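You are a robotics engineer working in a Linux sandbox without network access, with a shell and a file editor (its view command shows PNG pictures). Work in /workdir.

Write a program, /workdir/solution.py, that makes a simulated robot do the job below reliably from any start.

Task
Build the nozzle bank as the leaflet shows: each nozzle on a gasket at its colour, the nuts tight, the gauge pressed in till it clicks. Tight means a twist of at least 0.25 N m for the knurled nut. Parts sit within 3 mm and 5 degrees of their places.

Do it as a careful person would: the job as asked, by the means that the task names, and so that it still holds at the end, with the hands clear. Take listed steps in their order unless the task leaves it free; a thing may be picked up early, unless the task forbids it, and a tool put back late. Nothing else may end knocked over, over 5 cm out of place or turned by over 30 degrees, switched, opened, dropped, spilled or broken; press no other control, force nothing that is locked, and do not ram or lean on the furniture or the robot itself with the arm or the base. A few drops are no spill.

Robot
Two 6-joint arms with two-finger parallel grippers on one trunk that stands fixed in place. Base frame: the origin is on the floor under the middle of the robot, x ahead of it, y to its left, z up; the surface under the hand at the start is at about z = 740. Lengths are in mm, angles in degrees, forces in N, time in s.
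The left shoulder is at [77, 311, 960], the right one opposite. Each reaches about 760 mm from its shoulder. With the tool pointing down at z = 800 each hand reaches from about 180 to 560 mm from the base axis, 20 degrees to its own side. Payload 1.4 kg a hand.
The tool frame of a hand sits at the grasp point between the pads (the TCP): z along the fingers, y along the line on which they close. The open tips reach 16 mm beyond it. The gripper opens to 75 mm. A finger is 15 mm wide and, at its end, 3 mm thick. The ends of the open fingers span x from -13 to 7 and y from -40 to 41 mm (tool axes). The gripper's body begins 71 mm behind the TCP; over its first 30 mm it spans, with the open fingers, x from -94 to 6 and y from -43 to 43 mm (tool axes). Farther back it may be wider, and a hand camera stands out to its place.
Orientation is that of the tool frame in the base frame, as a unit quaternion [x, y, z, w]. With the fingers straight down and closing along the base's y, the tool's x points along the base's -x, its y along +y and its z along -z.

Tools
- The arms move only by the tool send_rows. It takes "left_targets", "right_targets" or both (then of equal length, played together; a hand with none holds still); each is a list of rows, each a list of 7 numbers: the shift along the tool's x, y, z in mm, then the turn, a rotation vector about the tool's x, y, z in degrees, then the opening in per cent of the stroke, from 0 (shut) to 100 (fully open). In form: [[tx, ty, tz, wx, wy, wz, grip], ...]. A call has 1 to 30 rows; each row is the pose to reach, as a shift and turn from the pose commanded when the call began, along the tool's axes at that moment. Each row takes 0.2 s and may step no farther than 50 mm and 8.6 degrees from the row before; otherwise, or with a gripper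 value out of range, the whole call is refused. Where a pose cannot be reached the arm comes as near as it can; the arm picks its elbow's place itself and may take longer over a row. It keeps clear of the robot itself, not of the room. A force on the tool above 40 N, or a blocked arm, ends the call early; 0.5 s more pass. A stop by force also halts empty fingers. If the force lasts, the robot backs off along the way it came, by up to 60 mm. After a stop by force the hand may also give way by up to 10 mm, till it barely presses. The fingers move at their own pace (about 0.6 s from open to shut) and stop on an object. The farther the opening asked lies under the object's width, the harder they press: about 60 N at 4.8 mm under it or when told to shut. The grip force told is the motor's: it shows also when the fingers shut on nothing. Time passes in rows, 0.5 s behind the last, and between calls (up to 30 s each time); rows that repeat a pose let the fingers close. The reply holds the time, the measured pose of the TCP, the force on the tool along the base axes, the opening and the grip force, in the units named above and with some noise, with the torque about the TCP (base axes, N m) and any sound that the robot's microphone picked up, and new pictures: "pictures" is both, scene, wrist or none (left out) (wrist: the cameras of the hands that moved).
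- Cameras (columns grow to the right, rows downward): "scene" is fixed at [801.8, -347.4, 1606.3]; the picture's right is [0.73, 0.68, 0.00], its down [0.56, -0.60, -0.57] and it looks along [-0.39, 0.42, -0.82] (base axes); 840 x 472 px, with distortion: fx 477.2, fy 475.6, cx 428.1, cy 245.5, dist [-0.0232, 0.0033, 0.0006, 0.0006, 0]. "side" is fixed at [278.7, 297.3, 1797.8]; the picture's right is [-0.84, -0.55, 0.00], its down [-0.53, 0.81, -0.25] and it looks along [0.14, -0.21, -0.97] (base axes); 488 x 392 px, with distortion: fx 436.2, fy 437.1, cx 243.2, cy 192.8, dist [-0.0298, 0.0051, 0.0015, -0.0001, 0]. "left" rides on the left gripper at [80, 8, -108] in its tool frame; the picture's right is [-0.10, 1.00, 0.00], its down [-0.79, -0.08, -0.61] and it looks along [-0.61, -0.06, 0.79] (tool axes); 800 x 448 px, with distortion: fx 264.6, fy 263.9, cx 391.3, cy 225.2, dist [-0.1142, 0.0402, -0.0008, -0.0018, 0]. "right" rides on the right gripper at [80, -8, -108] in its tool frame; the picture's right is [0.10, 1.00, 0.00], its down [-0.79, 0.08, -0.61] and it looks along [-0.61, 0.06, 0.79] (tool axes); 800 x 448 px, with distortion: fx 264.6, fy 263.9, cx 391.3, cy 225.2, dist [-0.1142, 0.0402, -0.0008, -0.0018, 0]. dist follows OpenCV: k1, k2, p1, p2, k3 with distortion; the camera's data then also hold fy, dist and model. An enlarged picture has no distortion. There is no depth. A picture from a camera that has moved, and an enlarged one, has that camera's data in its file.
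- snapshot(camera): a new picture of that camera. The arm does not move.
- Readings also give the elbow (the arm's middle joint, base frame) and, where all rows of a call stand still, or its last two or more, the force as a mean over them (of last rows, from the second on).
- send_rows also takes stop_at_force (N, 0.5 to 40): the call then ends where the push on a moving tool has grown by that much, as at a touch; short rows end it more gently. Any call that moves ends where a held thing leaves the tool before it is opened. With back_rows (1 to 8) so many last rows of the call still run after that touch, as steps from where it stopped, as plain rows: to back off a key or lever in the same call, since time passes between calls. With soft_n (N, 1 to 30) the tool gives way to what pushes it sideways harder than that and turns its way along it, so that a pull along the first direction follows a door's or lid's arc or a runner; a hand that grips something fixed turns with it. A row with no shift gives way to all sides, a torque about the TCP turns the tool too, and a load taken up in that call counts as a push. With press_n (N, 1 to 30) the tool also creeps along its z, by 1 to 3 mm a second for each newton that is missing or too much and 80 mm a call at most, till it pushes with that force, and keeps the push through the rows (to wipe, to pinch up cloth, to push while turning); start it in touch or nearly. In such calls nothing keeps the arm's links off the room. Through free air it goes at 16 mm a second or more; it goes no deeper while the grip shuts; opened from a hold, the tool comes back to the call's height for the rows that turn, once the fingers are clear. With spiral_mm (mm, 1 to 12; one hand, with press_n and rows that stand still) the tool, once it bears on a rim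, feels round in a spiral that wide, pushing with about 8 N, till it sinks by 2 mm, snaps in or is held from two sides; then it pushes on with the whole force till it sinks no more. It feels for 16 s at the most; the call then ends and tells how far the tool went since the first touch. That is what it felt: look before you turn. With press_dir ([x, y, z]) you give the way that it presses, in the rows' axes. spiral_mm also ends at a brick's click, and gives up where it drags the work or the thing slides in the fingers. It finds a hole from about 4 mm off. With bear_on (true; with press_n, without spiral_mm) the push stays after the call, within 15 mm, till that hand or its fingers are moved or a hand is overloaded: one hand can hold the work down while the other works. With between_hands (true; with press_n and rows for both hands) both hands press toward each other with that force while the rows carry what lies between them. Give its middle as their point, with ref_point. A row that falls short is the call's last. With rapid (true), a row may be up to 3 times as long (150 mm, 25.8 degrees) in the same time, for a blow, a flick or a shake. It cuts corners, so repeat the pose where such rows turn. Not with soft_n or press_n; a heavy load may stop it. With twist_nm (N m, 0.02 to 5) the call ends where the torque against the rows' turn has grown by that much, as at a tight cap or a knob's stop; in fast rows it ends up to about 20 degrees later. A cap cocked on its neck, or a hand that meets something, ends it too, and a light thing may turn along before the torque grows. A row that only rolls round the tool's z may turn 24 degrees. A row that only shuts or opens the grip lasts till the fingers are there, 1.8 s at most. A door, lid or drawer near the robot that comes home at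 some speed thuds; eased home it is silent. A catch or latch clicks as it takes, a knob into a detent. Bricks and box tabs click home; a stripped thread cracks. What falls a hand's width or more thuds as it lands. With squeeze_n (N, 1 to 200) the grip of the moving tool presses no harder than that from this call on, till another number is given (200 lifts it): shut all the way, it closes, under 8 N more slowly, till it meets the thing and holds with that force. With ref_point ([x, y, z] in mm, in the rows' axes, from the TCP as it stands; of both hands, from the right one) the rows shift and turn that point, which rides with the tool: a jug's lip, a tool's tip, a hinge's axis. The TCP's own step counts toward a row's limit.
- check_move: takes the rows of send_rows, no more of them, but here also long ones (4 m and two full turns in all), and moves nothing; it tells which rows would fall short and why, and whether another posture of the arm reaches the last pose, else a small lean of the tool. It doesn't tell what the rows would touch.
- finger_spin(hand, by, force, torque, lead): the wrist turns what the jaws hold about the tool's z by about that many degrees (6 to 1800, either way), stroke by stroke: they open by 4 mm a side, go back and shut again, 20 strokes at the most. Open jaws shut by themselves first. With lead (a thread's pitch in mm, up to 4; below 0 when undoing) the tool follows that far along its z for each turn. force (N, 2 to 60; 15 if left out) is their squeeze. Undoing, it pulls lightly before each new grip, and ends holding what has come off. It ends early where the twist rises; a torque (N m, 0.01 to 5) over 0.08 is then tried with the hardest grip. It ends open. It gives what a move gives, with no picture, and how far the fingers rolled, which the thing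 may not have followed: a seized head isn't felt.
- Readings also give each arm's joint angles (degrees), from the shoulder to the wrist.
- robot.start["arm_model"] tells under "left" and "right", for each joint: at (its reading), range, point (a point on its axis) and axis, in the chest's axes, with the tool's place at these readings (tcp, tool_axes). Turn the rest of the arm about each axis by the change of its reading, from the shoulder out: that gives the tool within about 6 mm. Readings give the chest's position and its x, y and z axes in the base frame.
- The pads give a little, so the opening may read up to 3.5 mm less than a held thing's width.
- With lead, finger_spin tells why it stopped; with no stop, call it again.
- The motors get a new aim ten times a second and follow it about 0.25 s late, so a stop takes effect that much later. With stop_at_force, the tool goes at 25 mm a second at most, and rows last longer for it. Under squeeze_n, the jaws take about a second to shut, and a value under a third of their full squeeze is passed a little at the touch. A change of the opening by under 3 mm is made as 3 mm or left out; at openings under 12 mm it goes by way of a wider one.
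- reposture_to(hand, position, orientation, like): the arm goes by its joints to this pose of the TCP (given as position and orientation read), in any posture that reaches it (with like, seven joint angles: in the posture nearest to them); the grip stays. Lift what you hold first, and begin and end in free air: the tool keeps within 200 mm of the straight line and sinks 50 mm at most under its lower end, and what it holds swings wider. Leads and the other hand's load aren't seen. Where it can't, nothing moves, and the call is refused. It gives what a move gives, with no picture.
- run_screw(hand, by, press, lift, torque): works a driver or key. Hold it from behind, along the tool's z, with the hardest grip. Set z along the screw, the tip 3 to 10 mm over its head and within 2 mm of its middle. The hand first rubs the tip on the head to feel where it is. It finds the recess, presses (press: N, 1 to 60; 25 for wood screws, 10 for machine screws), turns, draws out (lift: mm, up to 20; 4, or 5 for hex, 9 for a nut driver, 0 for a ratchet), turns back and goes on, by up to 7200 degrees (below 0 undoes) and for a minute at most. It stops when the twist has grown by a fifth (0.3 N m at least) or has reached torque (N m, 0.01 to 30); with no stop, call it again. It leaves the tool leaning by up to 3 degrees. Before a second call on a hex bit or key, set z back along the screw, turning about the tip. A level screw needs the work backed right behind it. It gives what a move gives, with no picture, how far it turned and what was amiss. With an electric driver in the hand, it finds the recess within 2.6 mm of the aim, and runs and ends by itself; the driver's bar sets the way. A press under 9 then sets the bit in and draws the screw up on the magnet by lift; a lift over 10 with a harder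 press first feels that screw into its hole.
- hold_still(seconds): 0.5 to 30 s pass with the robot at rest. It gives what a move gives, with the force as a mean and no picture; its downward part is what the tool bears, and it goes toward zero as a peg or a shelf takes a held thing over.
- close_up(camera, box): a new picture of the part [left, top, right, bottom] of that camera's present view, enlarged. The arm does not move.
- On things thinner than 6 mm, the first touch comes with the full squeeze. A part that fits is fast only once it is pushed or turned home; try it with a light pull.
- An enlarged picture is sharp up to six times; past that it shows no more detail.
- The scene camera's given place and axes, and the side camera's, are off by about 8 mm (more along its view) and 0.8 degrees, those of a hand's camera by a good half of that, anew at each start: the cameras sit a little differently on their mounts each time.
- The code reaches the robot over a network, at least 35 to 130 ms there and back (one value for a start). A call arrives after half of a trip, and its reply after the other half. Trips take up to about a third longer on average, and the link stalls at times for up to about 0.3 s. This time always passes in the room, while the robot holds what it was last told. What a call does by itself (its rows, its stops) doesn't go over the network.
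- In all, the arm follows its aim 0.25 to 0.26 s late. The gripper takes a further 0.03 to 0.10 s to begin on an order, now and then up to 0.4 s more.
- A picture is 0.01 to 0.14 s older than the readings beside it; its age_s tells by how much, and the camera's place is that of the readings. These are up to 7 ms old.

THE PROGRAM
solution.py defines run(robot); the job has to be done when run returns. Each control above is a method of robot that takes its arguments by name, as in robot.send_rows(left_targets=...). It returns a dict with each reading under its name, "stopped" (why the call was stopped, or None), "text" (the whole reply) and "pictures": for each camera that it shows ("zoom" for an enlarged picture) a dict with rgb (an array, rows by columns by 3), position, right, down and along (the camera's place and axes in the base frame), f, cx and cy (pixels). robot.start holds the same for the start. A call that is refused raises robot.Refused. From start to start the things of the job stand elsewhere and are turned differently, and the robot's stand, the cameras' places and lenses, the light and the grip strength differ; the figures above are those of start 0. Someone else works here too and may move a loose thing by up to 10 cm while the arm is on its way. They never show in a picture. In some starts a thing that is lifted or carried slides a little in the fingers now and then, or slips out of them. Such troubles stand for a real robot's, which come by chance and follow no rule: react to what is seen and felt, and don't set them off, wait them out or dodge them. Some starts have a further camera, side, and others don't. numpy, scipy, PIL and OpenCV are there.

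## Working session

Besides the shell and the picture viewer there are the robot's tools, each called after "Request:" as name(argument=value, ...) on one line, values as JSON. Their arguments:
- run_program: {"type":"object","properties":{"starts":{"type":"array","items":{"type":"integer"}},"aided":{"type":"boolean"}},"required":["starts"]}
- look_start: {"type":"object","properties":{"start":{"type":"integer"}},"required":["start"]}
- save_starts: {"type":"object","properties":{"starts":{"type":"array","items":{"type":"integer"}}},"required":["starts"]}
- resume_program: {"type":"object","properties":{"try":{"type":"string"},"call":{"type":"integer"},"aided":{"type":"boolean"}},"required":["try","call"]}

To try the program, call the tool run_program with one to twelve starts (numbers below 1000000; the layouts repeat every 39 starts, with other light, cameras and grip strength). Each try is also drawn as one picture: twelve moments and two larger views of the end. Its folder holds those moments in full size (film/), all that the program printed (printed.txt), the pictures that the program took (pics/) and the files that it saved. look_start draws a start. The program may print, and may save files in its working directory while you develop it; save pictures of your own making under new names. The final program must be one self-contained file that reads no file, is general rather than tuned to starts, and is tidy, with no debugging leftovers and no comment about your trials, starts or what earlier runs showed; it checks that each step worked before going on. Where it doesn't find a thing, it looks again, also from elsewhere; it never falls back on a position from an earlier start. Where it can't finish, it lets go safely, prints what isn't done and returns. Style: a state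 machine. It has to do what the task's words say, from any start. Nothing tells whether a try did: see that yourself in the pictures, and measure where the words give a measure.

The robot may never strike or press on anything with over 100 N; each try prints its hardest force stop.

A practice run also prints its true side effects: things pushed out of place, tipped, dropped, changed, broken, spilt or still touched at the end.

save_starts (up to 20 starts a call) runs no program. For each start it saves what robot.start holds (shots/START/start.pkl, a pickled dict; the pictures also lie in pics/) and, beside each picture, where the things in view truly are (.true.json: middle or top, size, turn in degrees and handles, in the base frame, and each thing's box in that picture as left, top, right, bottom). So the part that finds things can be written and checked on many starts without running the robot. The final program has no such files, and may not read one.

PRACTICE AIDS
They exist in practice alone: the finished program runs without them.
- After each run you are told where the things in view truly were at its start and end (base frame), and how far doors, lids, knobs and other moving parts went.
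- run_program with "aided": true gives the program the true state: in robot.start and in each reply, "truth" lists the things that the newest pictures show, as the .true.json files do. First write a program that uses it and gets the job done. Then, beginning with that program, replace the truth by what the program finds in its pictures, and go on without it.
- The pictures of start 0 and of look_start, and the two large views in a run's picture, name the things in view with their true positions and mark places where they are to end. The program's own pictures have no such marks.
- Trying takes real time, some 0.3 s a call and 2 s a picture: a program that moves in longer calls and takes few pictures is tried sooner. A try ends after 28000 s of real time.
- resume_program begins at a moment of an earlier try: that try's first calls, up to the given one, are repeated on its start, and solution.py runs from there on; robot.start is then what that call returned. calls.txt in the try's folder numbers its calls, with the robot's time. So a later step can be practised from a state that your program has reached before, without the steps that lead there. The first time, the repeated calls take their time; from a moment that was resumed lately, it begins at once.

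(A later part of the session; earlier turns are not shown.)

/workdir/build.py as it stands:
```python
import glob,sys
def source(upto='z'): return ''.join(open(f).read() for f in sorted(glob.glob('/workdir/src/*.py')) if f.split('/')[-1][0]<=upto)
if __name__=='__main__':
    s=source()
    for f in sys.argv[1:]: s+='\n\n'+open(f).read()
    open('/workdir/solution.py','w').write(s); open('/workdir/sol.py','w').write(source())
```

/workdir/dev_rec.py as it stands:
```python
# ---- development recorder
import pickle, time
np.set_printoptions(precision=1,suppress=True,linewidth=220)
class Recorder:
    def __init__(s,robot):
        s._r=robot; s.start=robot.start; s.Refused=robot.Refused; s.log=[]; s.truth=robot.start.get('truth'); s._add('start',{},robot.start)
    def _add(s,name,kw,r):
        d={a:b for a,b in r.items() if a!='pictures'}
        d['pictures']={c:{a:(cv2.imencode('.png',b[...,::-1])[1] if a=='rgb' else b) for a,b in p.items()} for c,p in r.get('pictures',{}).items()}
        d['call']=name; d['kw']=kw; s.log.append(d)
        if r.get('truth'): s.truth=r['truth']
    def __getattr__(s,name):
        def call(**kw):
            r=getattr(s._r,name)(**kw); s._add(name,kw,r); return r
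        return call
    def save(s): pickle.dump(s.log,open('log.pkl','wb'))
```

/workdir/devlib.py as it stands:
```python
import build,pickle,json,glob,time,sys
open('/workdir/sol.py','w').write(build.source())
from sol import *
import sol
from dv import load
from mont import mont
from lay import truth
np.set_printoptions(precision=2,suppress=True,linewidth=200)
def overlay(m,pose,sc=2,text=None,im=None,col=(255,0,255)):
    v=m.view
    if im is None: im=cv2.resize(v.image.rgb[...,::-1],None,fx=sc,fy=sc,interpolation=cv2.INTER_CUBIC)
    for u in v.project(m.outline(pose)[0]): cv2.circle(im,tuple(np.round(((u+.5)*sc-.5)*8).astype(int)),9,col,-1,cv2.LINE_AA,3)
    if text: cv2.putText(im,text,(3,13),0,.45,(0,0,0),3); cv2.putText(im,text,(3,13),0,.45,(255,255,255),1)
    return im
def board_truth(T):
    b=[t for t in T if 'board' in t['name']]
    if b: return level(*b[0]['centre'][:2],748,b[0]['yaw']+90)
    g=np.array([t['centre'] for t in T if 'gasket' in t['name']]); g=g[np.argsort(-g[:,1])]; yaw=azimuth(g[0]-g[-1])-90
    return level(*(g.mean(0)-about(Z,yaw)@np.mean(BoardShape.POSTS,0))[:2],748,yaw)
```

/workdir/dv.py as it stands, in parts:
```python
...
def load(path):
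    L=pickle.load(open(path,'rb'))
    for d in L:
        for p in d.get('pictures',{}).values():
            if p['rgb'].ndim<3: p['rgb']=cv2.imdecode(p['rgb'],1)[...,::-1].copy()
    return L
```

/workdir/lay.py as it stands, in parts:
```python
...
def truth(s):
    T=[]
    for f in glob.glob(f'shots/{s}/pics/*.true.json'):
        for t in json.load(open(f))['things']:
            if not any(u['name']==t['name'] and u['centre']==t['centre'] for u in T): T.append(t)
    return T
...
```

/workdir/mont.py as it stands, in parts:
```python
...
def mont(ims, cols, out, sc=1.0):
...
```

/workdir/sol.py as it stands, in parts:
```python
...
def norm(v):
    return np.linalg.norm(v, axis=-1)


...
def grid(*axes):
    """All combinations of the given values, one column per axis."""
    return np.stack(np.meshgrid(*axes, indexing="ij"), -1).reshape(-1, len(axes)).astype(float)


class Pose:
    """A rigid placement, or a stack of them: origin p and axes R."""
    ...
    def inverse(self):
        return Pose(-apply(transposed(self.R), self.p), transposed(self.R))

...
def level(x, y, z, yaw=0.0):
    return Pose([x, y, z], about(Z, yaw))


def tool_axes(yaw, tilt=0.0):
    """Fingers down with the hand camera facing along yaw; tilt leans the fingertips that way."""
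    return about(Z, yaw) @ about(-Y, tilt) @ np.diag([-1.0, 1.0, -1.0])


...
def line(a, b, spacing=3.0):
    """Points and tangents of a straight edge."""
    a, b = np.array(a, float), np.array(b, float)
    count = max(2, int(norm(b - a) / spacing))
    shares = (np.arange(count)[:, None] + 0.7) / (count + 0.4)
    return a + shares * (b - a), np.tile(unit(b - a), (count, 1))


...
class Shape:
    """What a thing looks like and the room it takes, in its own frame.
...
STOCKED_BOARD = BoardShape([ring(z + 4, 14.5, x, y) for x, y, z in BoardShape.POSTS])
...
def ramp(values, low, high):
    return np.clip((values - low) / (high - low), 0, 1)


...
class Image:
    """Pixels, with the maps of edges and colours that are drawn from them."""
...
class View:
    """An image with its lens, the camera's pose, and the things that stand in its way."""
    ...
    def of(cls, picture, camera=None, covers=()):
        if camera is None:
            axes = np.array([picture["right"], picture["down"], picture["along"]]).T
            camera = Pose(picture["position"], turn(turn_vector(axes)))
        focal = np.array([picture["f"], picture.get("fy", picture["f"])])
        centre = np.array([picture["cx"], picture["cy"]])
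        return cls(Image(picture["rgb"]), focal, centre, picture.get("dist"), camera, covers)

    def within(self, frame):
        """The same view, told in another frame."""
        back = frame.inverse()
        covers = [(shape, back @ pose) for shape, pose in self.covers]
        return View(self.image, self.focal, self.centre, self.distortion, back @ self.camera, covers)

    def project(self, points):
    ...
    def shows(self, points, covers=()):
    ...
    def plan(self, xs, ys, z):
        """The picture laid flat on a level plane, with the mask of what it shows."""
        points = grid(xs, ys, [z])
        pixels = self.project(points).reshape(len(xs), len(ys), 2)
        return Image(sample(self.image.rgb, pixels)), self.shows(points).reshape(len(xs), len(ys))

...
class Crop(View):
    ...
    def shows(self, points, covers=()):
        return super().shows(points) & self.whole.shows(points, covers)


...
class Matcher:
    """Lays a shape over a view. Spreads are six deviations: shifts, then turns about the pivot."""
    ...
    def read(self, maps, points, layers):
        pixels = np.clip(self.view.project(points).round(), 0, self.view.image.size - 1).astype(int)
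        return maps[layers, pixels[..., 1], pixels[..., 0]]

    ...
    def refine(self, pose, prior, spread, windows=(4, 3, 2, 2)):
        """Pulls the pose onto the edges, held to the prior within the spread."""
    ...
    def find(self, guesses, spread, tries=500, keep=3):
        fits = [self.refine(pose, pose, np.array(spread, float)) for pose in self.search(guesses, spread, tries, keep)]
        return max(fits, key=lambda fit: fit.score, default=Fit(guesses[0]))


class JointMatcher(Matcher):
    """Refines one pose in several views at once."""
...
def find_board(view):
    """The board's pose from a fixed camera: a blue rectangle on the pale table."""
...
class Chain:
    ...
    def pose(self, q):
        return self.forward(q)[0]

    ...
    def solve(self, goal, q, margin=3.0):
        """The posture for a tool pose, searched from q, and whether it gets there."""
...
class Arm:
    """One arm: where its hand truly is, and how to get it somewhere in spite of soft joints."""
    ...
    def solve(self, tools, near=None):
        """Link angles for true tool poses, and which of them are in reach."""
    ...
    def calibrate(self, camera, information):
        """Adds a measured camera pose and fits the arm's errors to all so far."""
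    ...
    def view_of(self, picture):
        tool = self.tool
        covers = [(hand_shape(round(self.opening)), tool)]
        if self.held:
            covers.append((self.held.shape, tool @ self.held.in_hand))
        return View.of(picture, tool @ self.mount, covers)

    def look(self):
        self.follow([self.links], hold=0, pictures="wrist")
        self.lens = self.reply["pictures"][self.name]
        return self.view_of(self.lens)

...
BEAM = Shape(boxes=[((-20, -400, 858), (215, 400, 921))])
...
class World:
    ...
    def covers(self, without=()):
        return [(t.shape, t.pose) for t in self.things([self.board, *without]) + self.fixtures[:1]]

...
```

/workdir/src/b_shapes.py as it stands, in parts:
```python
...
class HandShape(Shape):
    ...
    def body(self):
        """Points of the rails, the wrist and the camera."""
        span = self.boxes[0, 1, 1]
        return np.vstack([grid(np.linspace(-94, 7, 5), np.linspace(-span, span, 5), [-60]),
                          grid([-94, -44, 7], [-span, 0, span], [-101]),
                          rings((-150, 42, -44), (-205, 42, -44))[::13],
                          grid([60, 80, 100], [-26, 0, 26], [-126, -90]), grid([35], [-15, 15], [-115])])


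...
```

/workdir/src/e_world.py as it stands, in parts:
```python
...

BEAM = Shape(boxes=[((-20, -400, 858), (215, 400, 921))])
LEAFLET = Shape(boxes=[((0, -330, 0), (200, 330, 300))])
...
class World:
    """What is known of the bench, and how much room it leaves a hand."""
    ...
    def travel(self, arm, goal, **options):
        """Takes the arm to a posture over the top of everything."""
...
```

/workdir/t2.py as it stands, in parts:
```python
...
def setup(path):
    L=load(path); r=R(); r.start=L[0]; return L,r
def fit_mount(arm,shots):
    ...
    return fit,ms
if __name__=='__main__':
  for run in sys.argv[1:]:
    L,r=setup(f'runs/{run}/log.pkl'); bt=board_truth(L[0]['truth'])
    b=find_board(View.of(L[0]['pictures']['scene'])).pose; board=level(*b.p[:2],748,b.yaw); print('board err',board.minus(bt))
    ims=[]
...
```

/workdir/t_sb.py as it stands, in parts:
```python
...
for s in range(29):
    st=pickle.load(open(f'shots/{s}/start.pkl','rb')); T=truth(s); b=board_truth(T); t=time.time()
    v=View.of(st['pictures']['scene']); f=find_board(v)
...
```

```bash
cd /workdir && cat > cal.py <<'E'
from t2 import *
def calibrated(run,true_board=False):
    L,r=setup(f'runs/{run}/log.pkl'); bt=board_truth(L[0]['truth'])
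    b=find_board(View.of(L[0]['pictures']['scene'])).pose; board=bt if true_board else level(*b.p[:2],748,b.yaw)
    V=[];A=[]
    for h in ('left','right'):
        a=Arm(r,h); C=[d for d in L if 'cal' in d and d['cal'][0]==h]; A.append(a)
        fit_mount(a,[(d['pictures'][h],d['cal'][3]) for d in C])
        for k,d in enumerate(C):
            _,a.q,a.play,a.opening=d['cal']; v=a.view_of(d['pictures'][h])
            spread=[15,15,10,3,3,4] if k==0 else [6,6,5,1.2,1.2,1.5] if k<3 else [3,3,3,.6,.6,.6]
            f=Matcher(v,STOCKED_BOARD,pivot=v.camera.p).find([board],spread,2000 if k==0 else 500,3)
            a.calibrate(board@f.pose.inverse()@v.camera,f.information)
        for d in C:
            _,a.q,a.play,a.opening=d['cal']; V.append(a.view_of(d['pictures'][h]))
    return L,board,A,V
E
cat > t4.py <<'E'
from cal import *
L,board,A,V=calibrated('011_start0',True)
ims=[]
sc=View.of(L[0]['pictures']['scene']); f=find_board(sc); sc.camera=board@f.pose.inverse()@sc.camera
for v in (V[1],V[4],V[7],V[9],V[14],sc):
    im=v.image.rgb[...,::-1].copy()
    for (x,z0,z1,Yh),col in (((154,785,850,420),(0,0,255)),((213,860,919,395),(255,255,0))):
        P=np.vstack([line((x,-Yh,z),(x,Yh,z),4)[0] for z in (z0,z1)]+[line((x,s*Yh,z1),(0,s*Yh,z1),4)[0] for s in (-1,1)])
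        P=P[v.shows(P)]
        for u in v.project(P): cv2.circle(im,tuple(u.round().astype(int)),1,col,-1)
    ims.append(np.uint8(255*(im/255)**.6))
mont(ims,2,'v/a.png')
E
python3 t4.py
```

```text
(no output)
```

View /workdir/v/a.png

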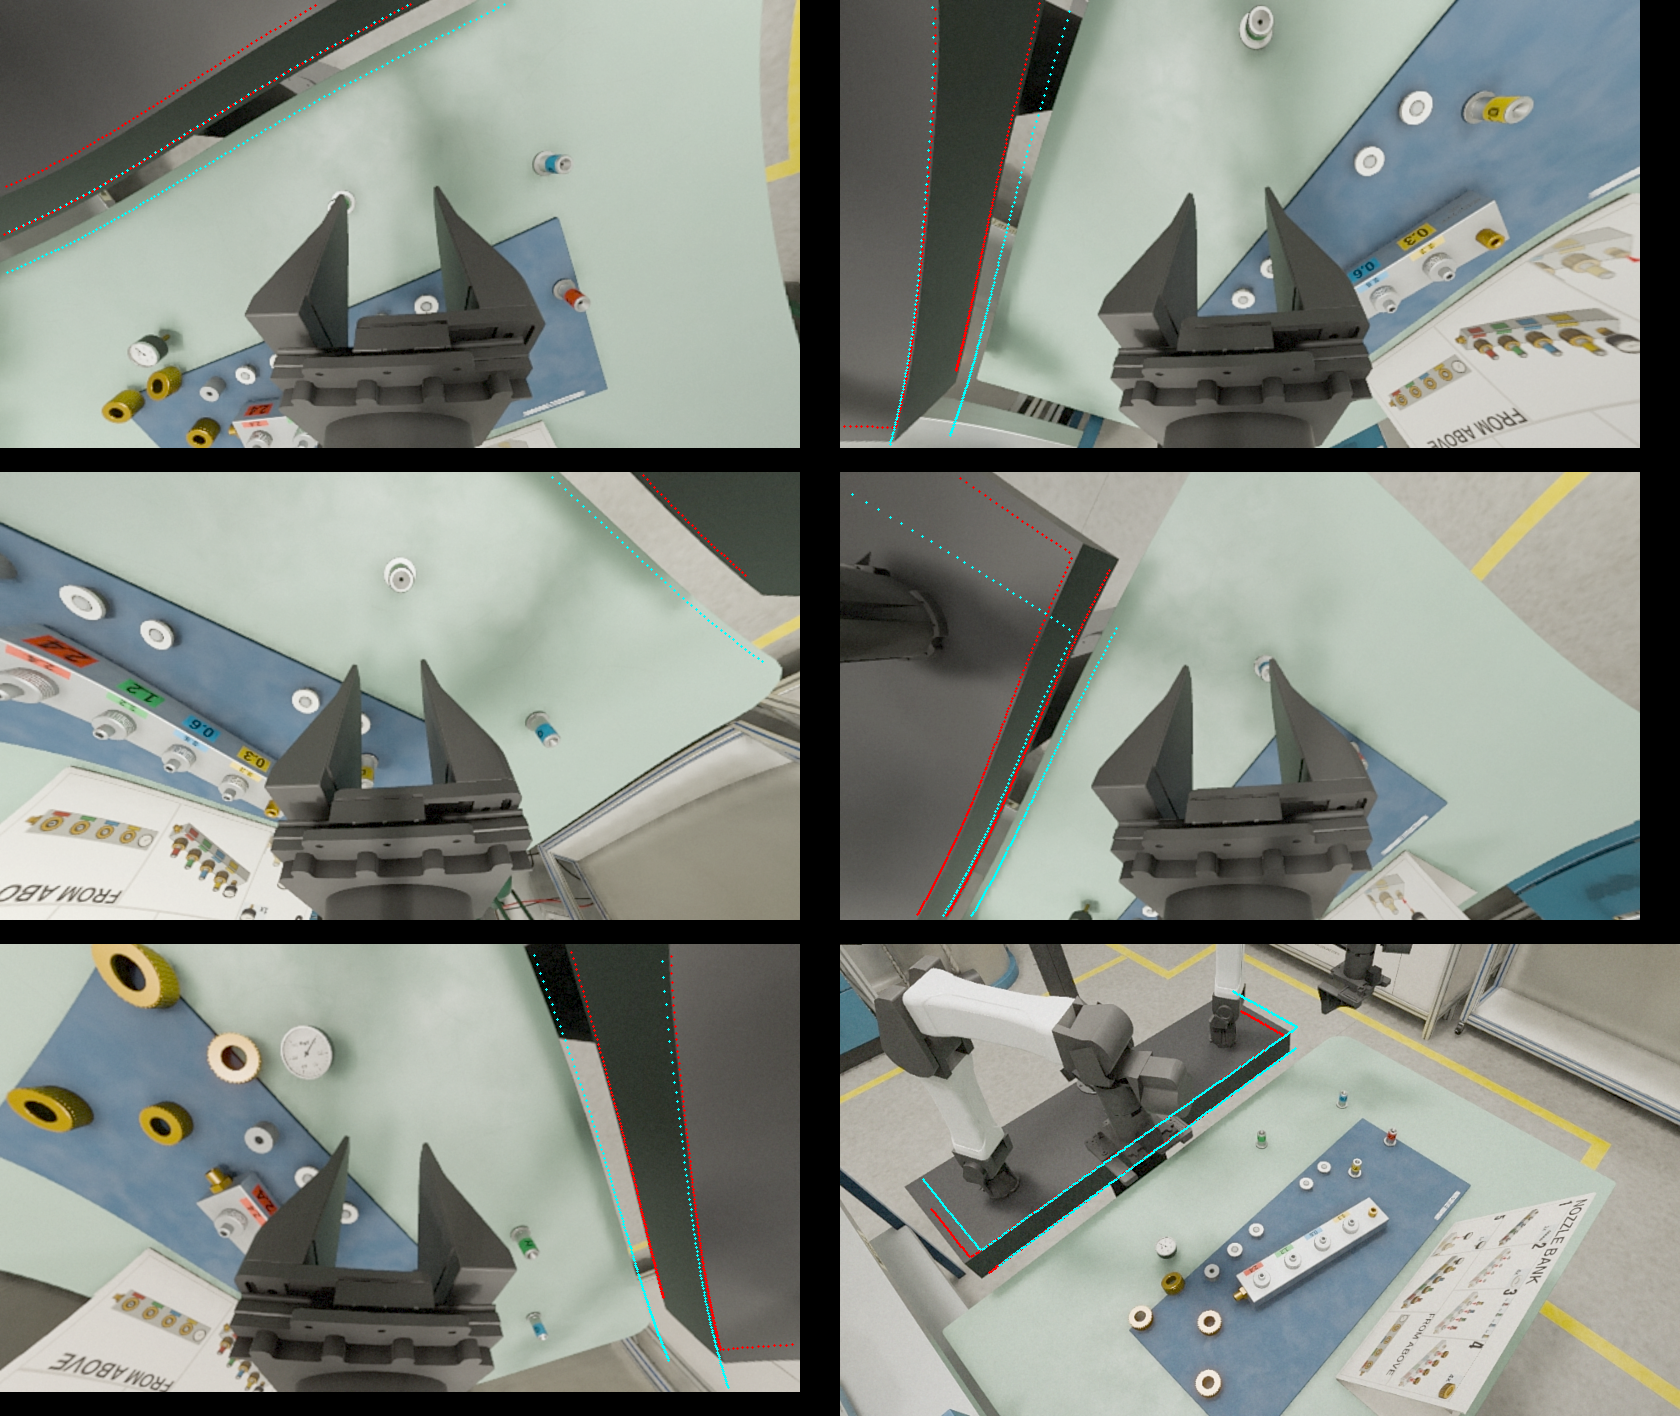

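```bash
cd /workdir && cat > t4.py <<'E'
from cal import *
for run in ('011_start0','011_start3'):
  L,board,A,V=calibrated(run,True); print([a.errors[:6] for a in A])
  for name,x,z in (('top',152,845),('bot',152,783)):
    sh=Shape([line((x,-420,z),(x,420,z),8)],boxes=[((-20,-430,783),(152,430,845))])
    ms=[Matcher(v,sh,pivot=np.array([x,0,z])) for v in V if v.camera.p[0]>190]
    sh.middle=np.array([x,0,z])
    f=JointMatcher(ms).refine(Pose(),Pose(),np.array([10,.001,10,.001,.001,.5]),(12,8,5,3,2)); print(name,f.pose([x,0,z]),f.score,f.pose.yaw)
ims=[]
for s in (0,3,7,12,13,20):
    st=pickle.load(open(f'shots/{s}/start.pkl','rb')); v=View.of(st['pictures']['scene']); bt=board_truth(truth(s)); v.camera=bt@find_board(v).pose.inverse()@v.camera
    v=v.within(bt); im,sh=v.plan(np.arange(-500,500,2),np.arange(-800,800,2),-8); im=im.rgb[...,::-1]*sh[...,None].astype(np.uint8); im=im.copy()
    for x in range(-500,500,100): cv2.line(im,(0,(x+500)//2),(800,(x+500)//2),(0,0,255),1)
    for y in range(-800,800,100): cv2.line(im,((y+800)//2,0),((y+800)//2,500),(0,0,255),1)
    cv2.putText(im,f'{s} {bt.p}',(5,20),0,.6,(255,255,255),2); ims.append(im)
mont(ims,3,'v/a.png',.75)
E
python3 t4.py
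```

```text
[array([-1.46, -1.86, -5.42,  0.06, -1.  , -0.11]), array([-9.72, -2.23, -4.93,  0.04, -0.5 , -0.02])]
top [161.79   0.   857.62] 0.579910671170565 0.07398335287734335
bot [162.07   0.   794.72] 0.7611650046387455 0.06549431780336401
[array([-19.86,   1.5 ,  -4.19,   0.23,  -0.6 ,  -0.1 ]), array([ 7.36,  3.66, -5.76, -0.33, -1.28, -0.  ])]
top [162.95   0.   858.74] 0.7432878644420877 -0.005272435972974896
bot [163.42  -0.   796.34] 0.46087078712124574 -0.00025805340501922834
```

View /workdir/v/a.png

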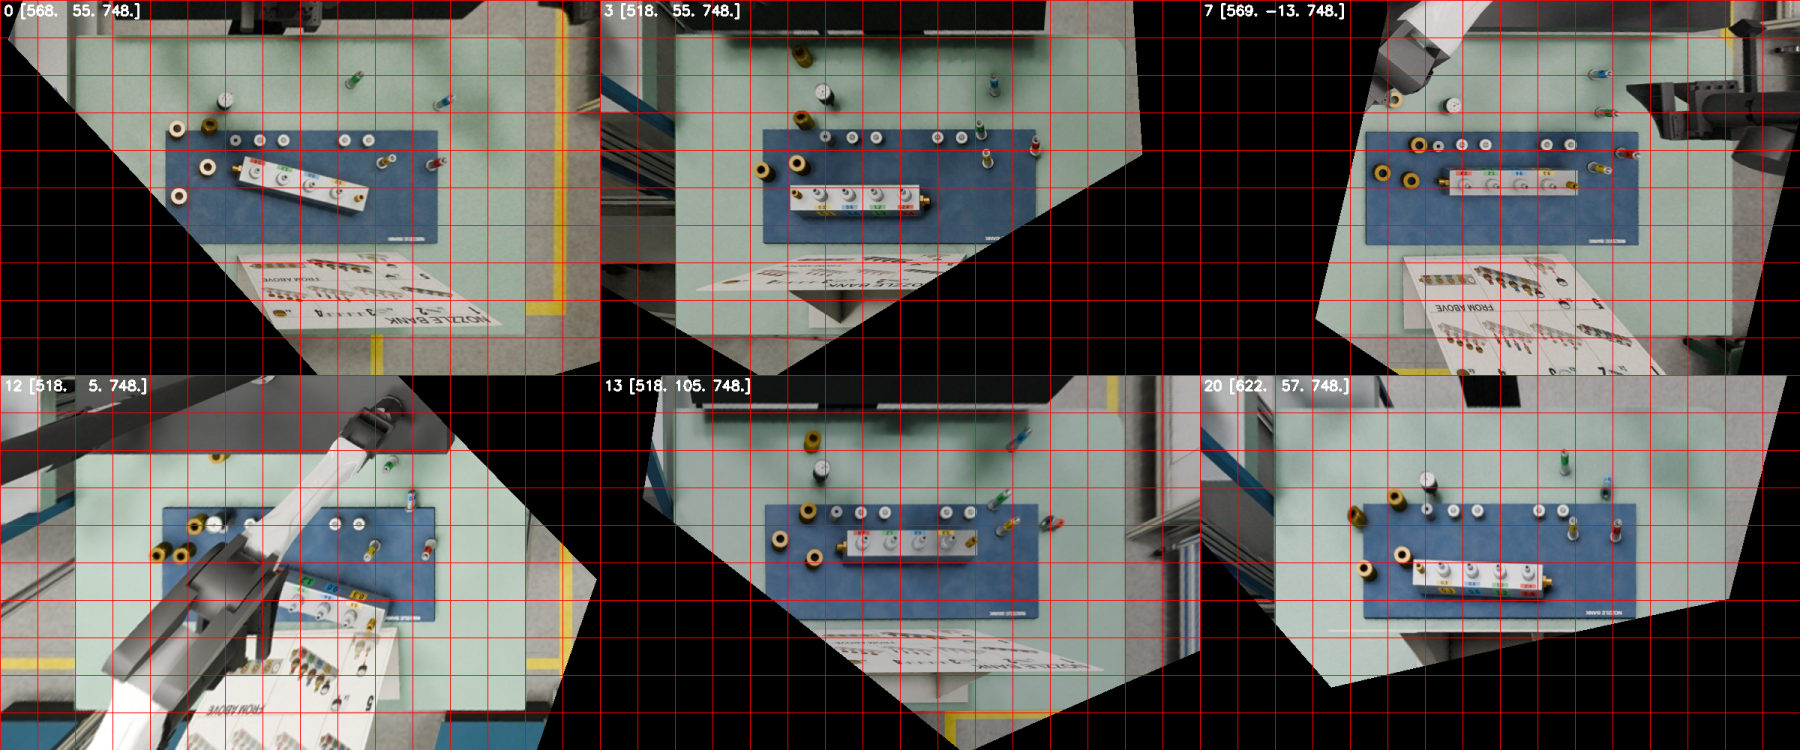

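```bash
cd /workdir && python3 - <<'E'
p='src/e_world.py'; s=open(p).read()
s=s.replace("BEAM = Shape(boxes=[((-20, -400, 858), (215, 400, 921))])","BEAM = Shape([line((162, -420, z), (162, 420, z), 8) for z in (795, 858)], [], [((-40, -430, 795), (162, 430, 858))],\n             middle=(162, 0, 826))")
open(p,'w').write(s)
p='src/b_shapes.py'; s=open(p).read()
s=s.replace("grid([60, 80, 100], [-26, 0, 26], [-126, -90])","grid([60, 78, 96], [-26, 0, 26], [-126, -90])")
open(p,'w').write(s)
E
cat > x1.py <<'E'
SURVEY=[(330,330,950,-5,0,75),(280,250,915,-20,-20,50),(400,440,900,5,5,30),(520,380,920,-10,22,70),(470,260,900,-40,25,60),(330,90,890,-50,-10,40),(420,60,900,-20,20,75),(330,-40,890,-20,12,55),(310,200,890,35,-8,35)]
def run(robot):
    robot=Recorder(robot)
    try:
        arms=[Arm(robot,h) for h in ('left','right')]
        board=find_board(View.of(robot.start['pictures']['scene'])).pose
        W=World(level(*board.p[:2],748,board.yaw))
        park=lambda a:W.travel(a,a.solve(Pose([270,a.side*460,980],tool_axes(a.side*35)))[0])
        park(arms[1])
        for a in arms:
            for x,y,z,yaw,tilt,op in SURVEY:
                q,ok=a.solve(Pose([x,a.side*y,z],tool_axes(a.side*yaw,tilt)))
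                if not ok: print('no',x,y,z); continue
                a.grip=op/.75
                try: W.travel(a,q); a.look()
                except Setback as e: print(e,x,y); continue
                robot.log[-1]['cal']=(a.name,a.q,a.play,a.opening)
            park(a)
        robot.snapshot(camera='scene')
    finally: robot.save()
E
python3 build.py dev_rec.py x1.py; python3 - <<'E'
import sys; sys.path.insert(0,'/workdir')
from lay import truth
for s in range(29):
    T=truth(s); f=lambda k:' '.join(f"{t['name'][0] if k=='nozzle' else ''}({t['centre'][0]:.0f},{t['centre'][1]:.0f}{',z%.0f'%t['centre'][2] if k=='gauge' else ''}{',T%d'%t['tilt'] if t['tilt']>2 else ''}{',%d'%t['yaw'] if k=='block' else ''})" for t in T if k in t['name'] and 'board' not in t['name'])
    print(s,f('board'),f('block'),'|',f('nozzle'),'|',f('nut'),'|',f('gauge'))
E
```

```text
0  (567,34,-104) | y(507,263) b(351,421) g(291,188) r(513,393) | (414,-191,T23) (423,-276) (522,-197) (597,-271) | (353,-153,z759)
1  (534,116,-88) | y(460,190) b(229,227) g(337,198,T97) r(442,350,T97) | (359,-283,T18) (440,-417,T16) (484,-275) (558,-373) | (403,-225,z773)
2  (613,-89,84) | y(510,240) b(424,332) g(316,289) r(508,336) | (308,-244) (439,-361,T20) (522,-247) (555,-353) | (359,-154,z759)
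3  (568,-30,90) | y(460,290) b(264,308) g(386,273) r(427,414) | (352,-190,T14) (181,-196) (472,-197) (489,-289) | (299,-124,z759)
4  (661,78,-84) | y(560,290) b(272,220) g(498,290) r(551,448,T97) | (502,-217) (315,-237) (593,-168) (589,-257) | (438,-118,z759)
5  (546,11,-90) | y(475,257) b(282,197) g(422,241) r(486,326) | (455,-233) (456,-305) (527,-232) (636,-251) | (430,-160,z767)
6  (577,280,74) | y(460,340) b(347,276) g(398,340) r(420,448) | (385,-161) (435,-223) (509,-157) (552,-234) | (308,-130,z759)
7  (544,-21,-90) | y(510,222) b(267,234) g(368,251) r(473,295) | (452,-243) (335,-303) (544,-263) (524,-337) | (349,-159,z759)
8  (601,157,87) | y(478,302) b(378,362) g(363,207) r(510,360) | (450,-197) (317,-148) (557,-210) (536,-314,T17) | (416,-117,z759,T20)
9  (593,46,-90) | y(520,276) b(372,369) g(366,225) r(546,402) | (454,-206,T14) (484,-276) (578,-227) (648,-252) | (405,-129,z759)
10  (572,49,87) | y(449,284) b(245,330) g(343,337,T97) r(464,359) | (287,-224) (292,-308) (523,-180) (514,-257) | (317,-143,z759)
11  (669,107,-81) | y(561,305) b(488,457) g(328,283) r(560,410) | (315,-31) (387,-227) (605,-130) (594,-223) | (503,-75,z773)
12  (584,78,-106) | y(462,211) b(343,306,T97) g(247,252) r(459,357) | (400,-247) (223,-199) (476,-282) (475,-345) | (380,-178,z767)
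13  (493,96,-90) | y(442,362) b(214,402) g(374,341) r(422,499,T97) | (400,-147) (211,-131) (519,-132) (472,-219) | (303,-114,z759)
14  (630,220,104) | y(510,290) b(305,325) g(420,287) r(511,400) | (411,-184,T19) (446,-315,T17) (522,-178) (595,-212) | (480,-110,z767)
15  (634,116,-80) | y(514,239) b(470,408,T97) g(381,205,T97) r(513,309) | (332,-235) (459,-321) (531,-248) (583,-310) | (354,-160,z759)
16  (510,22,-96) | y(460,290) b(292,224) g(331,318,T97) r(416,394) | (400,-197) (359,-272,T17) (472,-197) (537,-231) | (354,-132,z759)
17  (651,3,-88) | y(563,286) b(446,346,T97) g(375,204) r(549,346) | (459,-210,T19) (490,-297) (631,-231) (625,-314,T23) | (524,-188,z767)
18  (593,147,-90) | y(549,365) b(397,490) g(369,261) r(527,487) | (374,-28) (402,-119) (601,-82) (566,-210,T22) | (503,-25,z773)
19  (529,109,-89) | y(460,290) b(257,242) g(400,267) r(460,360) | (400,-197) (400,-269) (579,-204) (465,-238) | (403,-125,z773)
20  (687,23,88) | y(559,251) b(433,339,T97) g(379,230) r(564,362) | (475,-205) (517,-311,T18) (624,-186) (658,-284) | (443,-117,z759)
21  (493,47,-90) | y(460,290) b(390,394) g(329,270) r(460,360) | (415,-209) (357,-307,T13) (517,-193) (523,-290) | (341,-128,z759)
22  (608,55,-99) | y(510,240) b(300,272) g(460,251) r(497,353) | (252,-128) (412,-302,T20) (569,-243) (572,-325) | (385,-133,z759)
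23  (622,165,72) | y(529,415) b(370,490) g(309,230) r(539,473) | (461,-92,T19) (357,-139) (587,-71) (572,-169) | (503,-25,z773)
24  (534,186,87) | y(446,250) b(276,257) g(398,290) r(457,393) | (421,-241) (373,-313,T14) (502,-176) (544,-311,T21) | (361,-124,z759)
25  (587,226,99) | y(429,286) b(374,388) g(293,195) r(460,360) | (400,-197) (357,-308,T13) (494,-183) (507,-258) | (335,-164,z759)
26  (589,41,-89) | y(539,310) b(409,410) g(475,299) r(560,446,T97) | (501,-204) (490,-276) (684,-199) (583,-305) | (481,-148,z767)
27  (562,-5,60) | y(461,238) b(312,205) g(330,238,T97) r(436,290) | (398,-248) (383,-364,T19) (543,-251) (546,-317) | (360,-175,z759)
28  (593,46,-90) | y(560,290) b(482,445,T97) g(343,220) r(523,334) | (484,-189) (535,-275) (644,-185) (629,-303) | (503,-125,z773)
```

Request:
run_program(starts=[1,8,12,13,26], aided=true)

```text
start 1: the program ran to its end; ended at 66 s after 40 calls; force stops 0; side effects: none; picture: runs/013_start1/film.png
truly, at the start (base frame, mm): manifold block middle [534.0, 116.0, 778.0], turned -88.0 degrees; white gasket middle [400.0, 123.0, 759.0], turned -90.0 degrees; yellow nozzle middle [460.0, 190.0, 769.0], turned -90.0 degrees; white gasket middle [400.0, 61.0, 759.0], turned -90.0 degrees; blue nozzle middle [229.0, 227.0, 761.0], turned -150.0 degrees; white gasket middle [400.0, -98.0, 759.0], turned -90.0 degrees; green nozzle middle [337.0, 198.0, 752.0], turned -90.0 degrees; white gasket middle [400.0, -160.0, 759.0], turned -90.0 degrees; red nozzle middle [442.0, 350.0, 752.0], turned 29.0 degrees; knurled nut middle [359.0, -283.0, 756.0], turned -104.0 degrees; knurled nut middle [440.0, -417.0, 756.0], turned -147.0 degrees; knurled nut middle [484.0, -275.0, 758.0], turned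 -32.0 degrees; knurled nut middle [558.0, -373.0, 758.0], turned -49.0 degrees; vacuum gauge middle [403.0, -225.0, 773.0], turned -90.0 degrees; nozzle bank board middle [518.0, -45.0, 754.0], turned -90.0 degrees; gas meter middle [190.0, -835.0, 940.0], turned 180.0 degrees
truly, at the end (base frame, mm): manifold block middle [534.0, 116.0, 778.0], turned -88.0 degrees; white gasket middle [400.0, 123.0, 759.0], turned -90.0 degrees; yellow nozzle middle [460.0, 190.0, 769.0], turned -90.0 degrees; white gasket middle [400.0, 61.0, 759.0], turned -90.0 degrees; blue nozzle middle [229.0, 227.0, 761.0], turned -150.0 degrees; white gasket middle [400.0, -98.0, 759.0], turned -90.0 degrees; green nozzle middle [337.0, 198.0, 752.0], turned -90.0 degrees; white gasket middle [400.0, -160.0, 759.0], turned -90.0 degrees; red nozzle middle [442.0, 350.0, 752.0], turned 29.0 degrees; knurled nut middle [359.0, -283.0, 756.0], turned -104.0 degrees; knurled nut middle [440.0, -417.0, 756.0], turned -147.0 degrees; knurled nut middle [484.0, -275.0, 758.0], turned -32.0 degrees; knurled nut middle [558.0, -373.0, 758.0], turned -49.0 degrees; vacuum gauge middle [403.0, -225.0, 773.0], turned -90.0 degrees; gas meter middle [190.0, -835.0, 940.0], turned 180.0 degrees; dust cap middle [255.0, -850.0, 1075.0], turned -180.0 degrees

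start 8: the program ran to its end; ended at 65 s after 40 calls; force stops 0; side effects: none; picture: runs/013_start8/film.png
truly, at the start (base frame, mm): manifold block middle [601.0, 157.0, 778.0], turned 87.0 degrees; white gasket middle [450.0, 223.0, 759.0], turned -90.0 degrees; yellow nozzle middle [478.0, 302.0, 769.0], turned 94.0 degrees; white gasket middle [450.0, 161.0, 759.0], turned -90.0 degrees; blue nozzle middle [378.0, 362.0, 761.0], turned -91.0 degrees; white gasket middle [450.0, 2.0, 759.0], turned -90.0 degrees; green nozzle middle [363.0, 207.0, 761.0], turned -113.0 degrees; white gasket middle [450.0, -60.0, 759.0], turned -90.0 degrees; red nozzle middle [510.0, 360.0, 769.0], turned -90.0 degrees; knurled nut middle [450.0, -197.0, 758.0], turned -90.0 degrees; knurled nut middle [317.0, -148.0, 750.0], turned -9.0 degrees; knurled nut middle [557.0, -210.0, 758.0], turned 169.0 degrees; knurled nut middle [536.0, -314.0, 756.0], turned 73.0 degrees; vacuum gauge middle [416.0, -117.0, 759.0], turned 92.0 degrees; nozzle bank board middle [568.0, 55.0, 754.0], turned -90.0 degrees
truly, at the end (base frame, mm): manifold block middle [601.0, 157.0, 778.0], turned 87.0 degrees; white gasket middle [450.0, 223.0, 759.0], turned -90.0 degrees; yellow nozzle middle [478.0, 302.0, 769.0], turned 94.0 degrees; white gasket middle [450.0, 161.0, 759.0], turned -90.0 degrees; blue nozzle middle [378.0, 362.0, 761.0], turned -91.0 degrees; white gasket middle [450.0, 2.0, 759.0], turned -90.0 degrees; green nozzle middle [363.0, 207.0, 761.0], turned -113.0 degrees; white gasket middle [450.0, -60.0, 759.0], turned -90.0 degrees; red nozzle middle [510.0, 360.0, 769.0], turned -90.0 degrees; knurled nut middle [450.0, -197.0, 758.0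], turned -90.0 degrees; knurled nut middle [317.0, -148.0, 750.0], turned -9.0 degrees; knurled nut middle [557.0, -210.0, 758.0], turned 169.0 degrees; knurled nut middle [536.0, -314.0, 756.0], turned 73.0 degrees; vacuum gauge middle [416.0, -117.0, 759.0], turned 92.0 degrees; gas meter middle [240.0, -735.0, 940.0], turned 180.0 degrees; dust cap middle [305.0, -750.0, 1075.0], turned -180.0 degrees

start 12: the program ran to its end; ended at 65 s after 40 calls; force stops 0; side effects: none; picture: runs/013_start12/film.png
truly, at the start (base frame, mm): manifold block middle [584.0, 78.0, 778.0], turned -106.0 degrees; white gasket middle [400.0, 173.0, 759.0], turned -90.0 degrees; yellow nozzle middle [462.0, 211.0, 769.0], turned 160.0 degrees; white gasket middle [400.0, 111.0, 759.0], turned -90.0 degrees; blue nozzle middle [343.0, 306.0, 752.0], turned -99.0 degrees; white gasket middle [400.0, -48.0, 759.0], turned -90.0 degrees; green nozzle middle [247.0, 252.0, 761.0], turned 90.0 degrees; white gasket middle [400.0, -110.0, 759.0], turned -90.0 degrees; red nozzle middle [459.0, 357.0, 769.0], turned 61.0 degrees; knurled nut middle [400.0, -247.0, 758.0], turned -90.0 degrees; knurled nut middle [223.0, -199.0, 750.0], turned -88.0 degrees; knurled nut middle [476.0, -282.0, 758.0], turned 79.0 degrees; knurled nut middle [475.0, -345.0, 758.0], turned -69.0 degrees; vacuum gauge middle [380.0, -178.0, 767.0], turned 56.0 degrees; gas meter middle [190.0, -785.0, 940.0], turned 180.0 degrees; nozzle bank board middle [518.0, 5.0, 754.0], turned -90.0 degrees
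truly, at the end (base frame, mm): manifold block middle [584.0, 78.0, 778.0], turned -106.0 degrees; white gasket middle [400.0, 173.0, 759.0], turned -90.0 degrees; yellow nozzle middle [462.0, 211.0, 769.0], turned 160.0 degrees; white gasket middle [400.0, 111.0, 759.0], turned -90.0 degrees; blue nozzle middle [343.0, 306.0, 752.0], turned -99.0 degrees; white gasket middle [400.0, -48.0, 759.0], turned -90.0 degrees; green nozzle middle [247.0, 252.0, 761.0], turned 90.0 degrees; white gasket middle [400.0, -110.0, 759.0], turned -90.0 degrees; red nozzle middle [459.0, 357.0, 769.0], turned 61.0 degrees; knurled nut middle [400.0, -247.0, 758.0], turned -90.0 degrees; knurled nut middle [223.0, -199.0, 750.0], turned -88.0 degrees; knurled nut middle [476.0, -282.0, 758.0], turned 79.0 degrees; knurled nut middle [475.0, -345.0, 758.0], turned -69.0 degrees; vacuum gauge middle [380.0, -178.0, 767.0], turned 56.0 degrees; gas meter middle [190.0, -785.0, 940.0], turned 180.0 degrees; dust cap middle [255.0, -800.0, 1075.0], turned -180.0 degrees

start 13: the program ran to its end; ended at 66 s after 40 calls; force stops 0; side effects: none; picture: runs/013_start13/film.png
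truly, at the start (base frame, mm): manifold block middle [493.0, 96.0, 778.0], turned -90.0 degrees; white gasket middle [400.0, 273.0, 759.0], turned -90.0 degrees; yellow nozzle middle [442.0, 362.0, 769.0], turned 23.0 degrees; white gasket middle [400.0, 211.0, 759.0], turned -90.0 degrees; blue nozzle middle [214.0, 402.0, 761.0], turned -167.0 degrees; white gasket middle [400.0, 52.0, 759.0], turned -90.0 degrees; green nozzle middle [374.0, 341.0, 769.0], turned -179.0 degrees; white gasket middle [400.0, -10.0, 759.0], turned -90.0 degrees; red nozzle middle [422.0, 499.0, 752.0], turned 0.0 degrees; knurled nut middle [400.0, -147.0, 758.0], turned -90.0 degrees; knurled nut middle [211.0, -131.0, 750.0], turned -98.0 degrees; knurled nut middle [519.0, -132.0, 758.0], turned 114.0 degrees; knurled nut middle [472.0, -219.0, 758.0], turned -90.0 degrees; vacuum gauge middle [303.0, -114.0, 759.0], turned -121.0 degrees; nozzle bank board middle [518.0, 105.0, 754.0], turned -90.0 degrees
truly, at the end (base frame, mm): manifold block middle [493.0, 96.0, 778.0], turned -90.0 degrees; white gasket middle [400.0, 273.0, 759.0], turned -90.0 degrees; yellow nozzle middle [442.0, 362.0, 769.0], turned 23.0 degrees; white gasket middle [400.0, 211.0, 759.0], turned -90.0 degrees; blue nozzle middle [214.0, 402.0, 761.0], turned -167.0 degrees; white gasket middle [400.0, 52.0, 759.0], turned -90.0 degrees; green nozzle middle [374.0, 341.0, 769.0], turned -179.0 degrees; white gasket middle [400.0, -10.0, 759.0], turned -90.0 degrees; red nozzle middle [422.0, 499.0, 752.0], turned 0.0 degrees; knurled nut middle [400.0, -147.0, 758.0], turned -90.0 degrees; knurled nut middle [211.0, -131.0, 750.0], turned -98.0 degrees; knurled nut middle [519.0, -132.0, 758.0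], turned 114.0 degrees; knurled nut middle [472.0, -219.0, 758.0], turned -90.0 degrees; vacuum gauge middle [303.0, -114.0, 759.0], turned -121.0 degrees; gas meter middle [190.0, -685.0, 940.0], turned 180.0 degrees; dust cap middle [255.0, -700.0, 1075.0], turned -180.0 degrees

start 26: the program ran to its end; ended at 66 s after 40 calls; force stops 0; side effects: none; picture: runs/013_start26/film.png
truly, at the start (base frame, mm): manifold block middle [589.0, 41.0, 778.0], turned -89.0 degrees; white gasket middle [492.0, 216.0, 759.0], turned -89.0 degrees; yellow nozzle middle [539.0, 310.0, 769.0], turned -68.0 degrees; white gasket middle [494.0, 154.0, 759.0], turned -89.0 degrees; blue nozzle middle [409.0, 410.0, 761.0], turned 43.0 degrees; white gasket middle [497.0, -5.0, 759.0], turned -89.0 degrees; green nozzle middle [475.0, 299.0, 769.0], turned -34.0 degrees; white gasket middle [498.0, -67.0, 759.0], turned -89.0 degrees; red nozzle middle [560.0, 446.0, 752.0], turned -103.0 degrees; knurled nut middle [501.0, -204.0, 758.0], turned -89.0 degrees; knurled nut middle [490.0, -276.0, 758.0], turned -122.0 degrees; knurled nut middle [684.0, -199.0, 758.0], turned -13.0 degrees; knurled nut middle [583.0, -305.0, 758.0], turned 65.0 degrees; vacuum gauge middle [481.0, -148.0, 767.0], turned -102.0 degrees; gas meter middle [290.0, -735.0, 940.0], turned 180.0 degrees; dust cap middle [355.0, -750.0, 1075.0], turned -180.0 degrees
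truly, at the end (base frame, mm): manifold block middle [589.0, 41.0, 778.0], turned -89.0 degrees; white gasket middle [492.0, 216.0, 759.0], turned -89.0 degrees; yellow nozzle middle [539.0, 310.0, 769.0], turned -68.0 degrees; white gasket middle [494.0, 154.0, 759.0], turned -89.0 degrees; blue nozzle middle [409.0, 410.0, 761.0], turned 43.0 degrees; white gasket middle [497.0, -5.0, 759.0], turned -89.0 degrees; green nozzle middle [475.0, 299.0, 769.0], turned -34.0 degrees; white gasket middle [498.0, -67.0, 759.0], turned -89.0 degrees; red nozzle middle [560.0, 446.0, 752.0], turned -103.0 degrees; knurled nut middle [501.0, -204.0, 758.0], turned -89.0 degrees; knurled nut middle [490.0, -276.0, 758.0], turned -122.0 degrees; knurled nut middle [684.0, -199.0, 758.0], turned -13.0 degrees; knurled nut middle [583.0, -305.0, 758.0], turned 65.0 degrees; vacuum gauge middle [481.0, -148.0, 767.0], turned -102.0 degrees; gas meter middle [290.0, -735.0, 940.0], turned 180.0 degrees; dust cap middle [225.0, -750.0, 1075.0], turned -180.0 degrees
```

```bash
cd /workdir && cat > t5.py <<'E'
from cal import *
import os
def cached(run):
    f=f'v/{run}.pkl'
    if not os.path.exists(f):
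        L,board,A,V=calibrated(run,True)
        for v in V: v.image=Image(v.image.rgb)
        pickle.dump((L[0]['truth'],board,V,L[0]['pictures']['scene'],L[-1]['pictures'].get('scene')),open(f,'wb'))
    return pickle.load(open(f,'rb'))
RUNS=['011_start0','011_start3','013_start1','013_start8','013_start12','013_start13','013_start26']
def standing_out(views,xs,ys):
    total=weights=1e-9
    points=grid(xs,ys,[754]).reshape(len(xs),len(ys),3)
    for view in views:
        image,shown=view.plan(xs,ys,754)
        lab=cv2.cvtColor(image.rgb,cv2.COLOR_RGB2Lab)
        diff=norm((lab.astype(np.float32)-cv2.medianBlur(lab,27))*[.16,1,1])
        sight=view.camera.p-points
        weight=shown*(sight[...,2]/norm(sight)**3*1e5*view.focal[0]/265)**2
        total=total+weight*ramp(diff,4,11); weights=weights+weight
    return cv2.GaussianBlur(total/(weights+.05),(0,0),2.2),weights
if __name__=='__main__':
  ims=[]
  for run in RUNS[1:]:
    T,board,V,s0,s1=cached(run); t=time.time()
    for v in V: v.covers.append((BEAM,Pose()))
    xs=np.arange(-400,170,2.5)+board.p[0]; ys=np.arange(-590,590,2.5)+board.p[1]
    m,w=standing_out(V,xs,ys); print(time.time()-t)
    im=np.dstack([m*255,m*255,np.maximum(m*255,80*(w<.3))]).astype(np.uint8)
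    for t in T:
        i,j=int((t['centre'][0]-xs[0])/2.5),int((t['centre'][1]-ys[0])/2.5)
        if 0<=i<len(xs) and 0<=j<len(ys): cv2.circle(im,(j,i),11,(0,255,0),1); cv2.putText(im,'%.1f'%m[i,j],(j+8,i-8),0,.3,(0,255,255),1)
    ims.append(im)
  mont(ims,2,'v/a.png',1.8)
E
python3 t5.py
```

```text
3.0668132305145264
2.8089537620544434
3.2113873958587646
2.8812918663024902
2.9659037590026855
3.228262424468994
```

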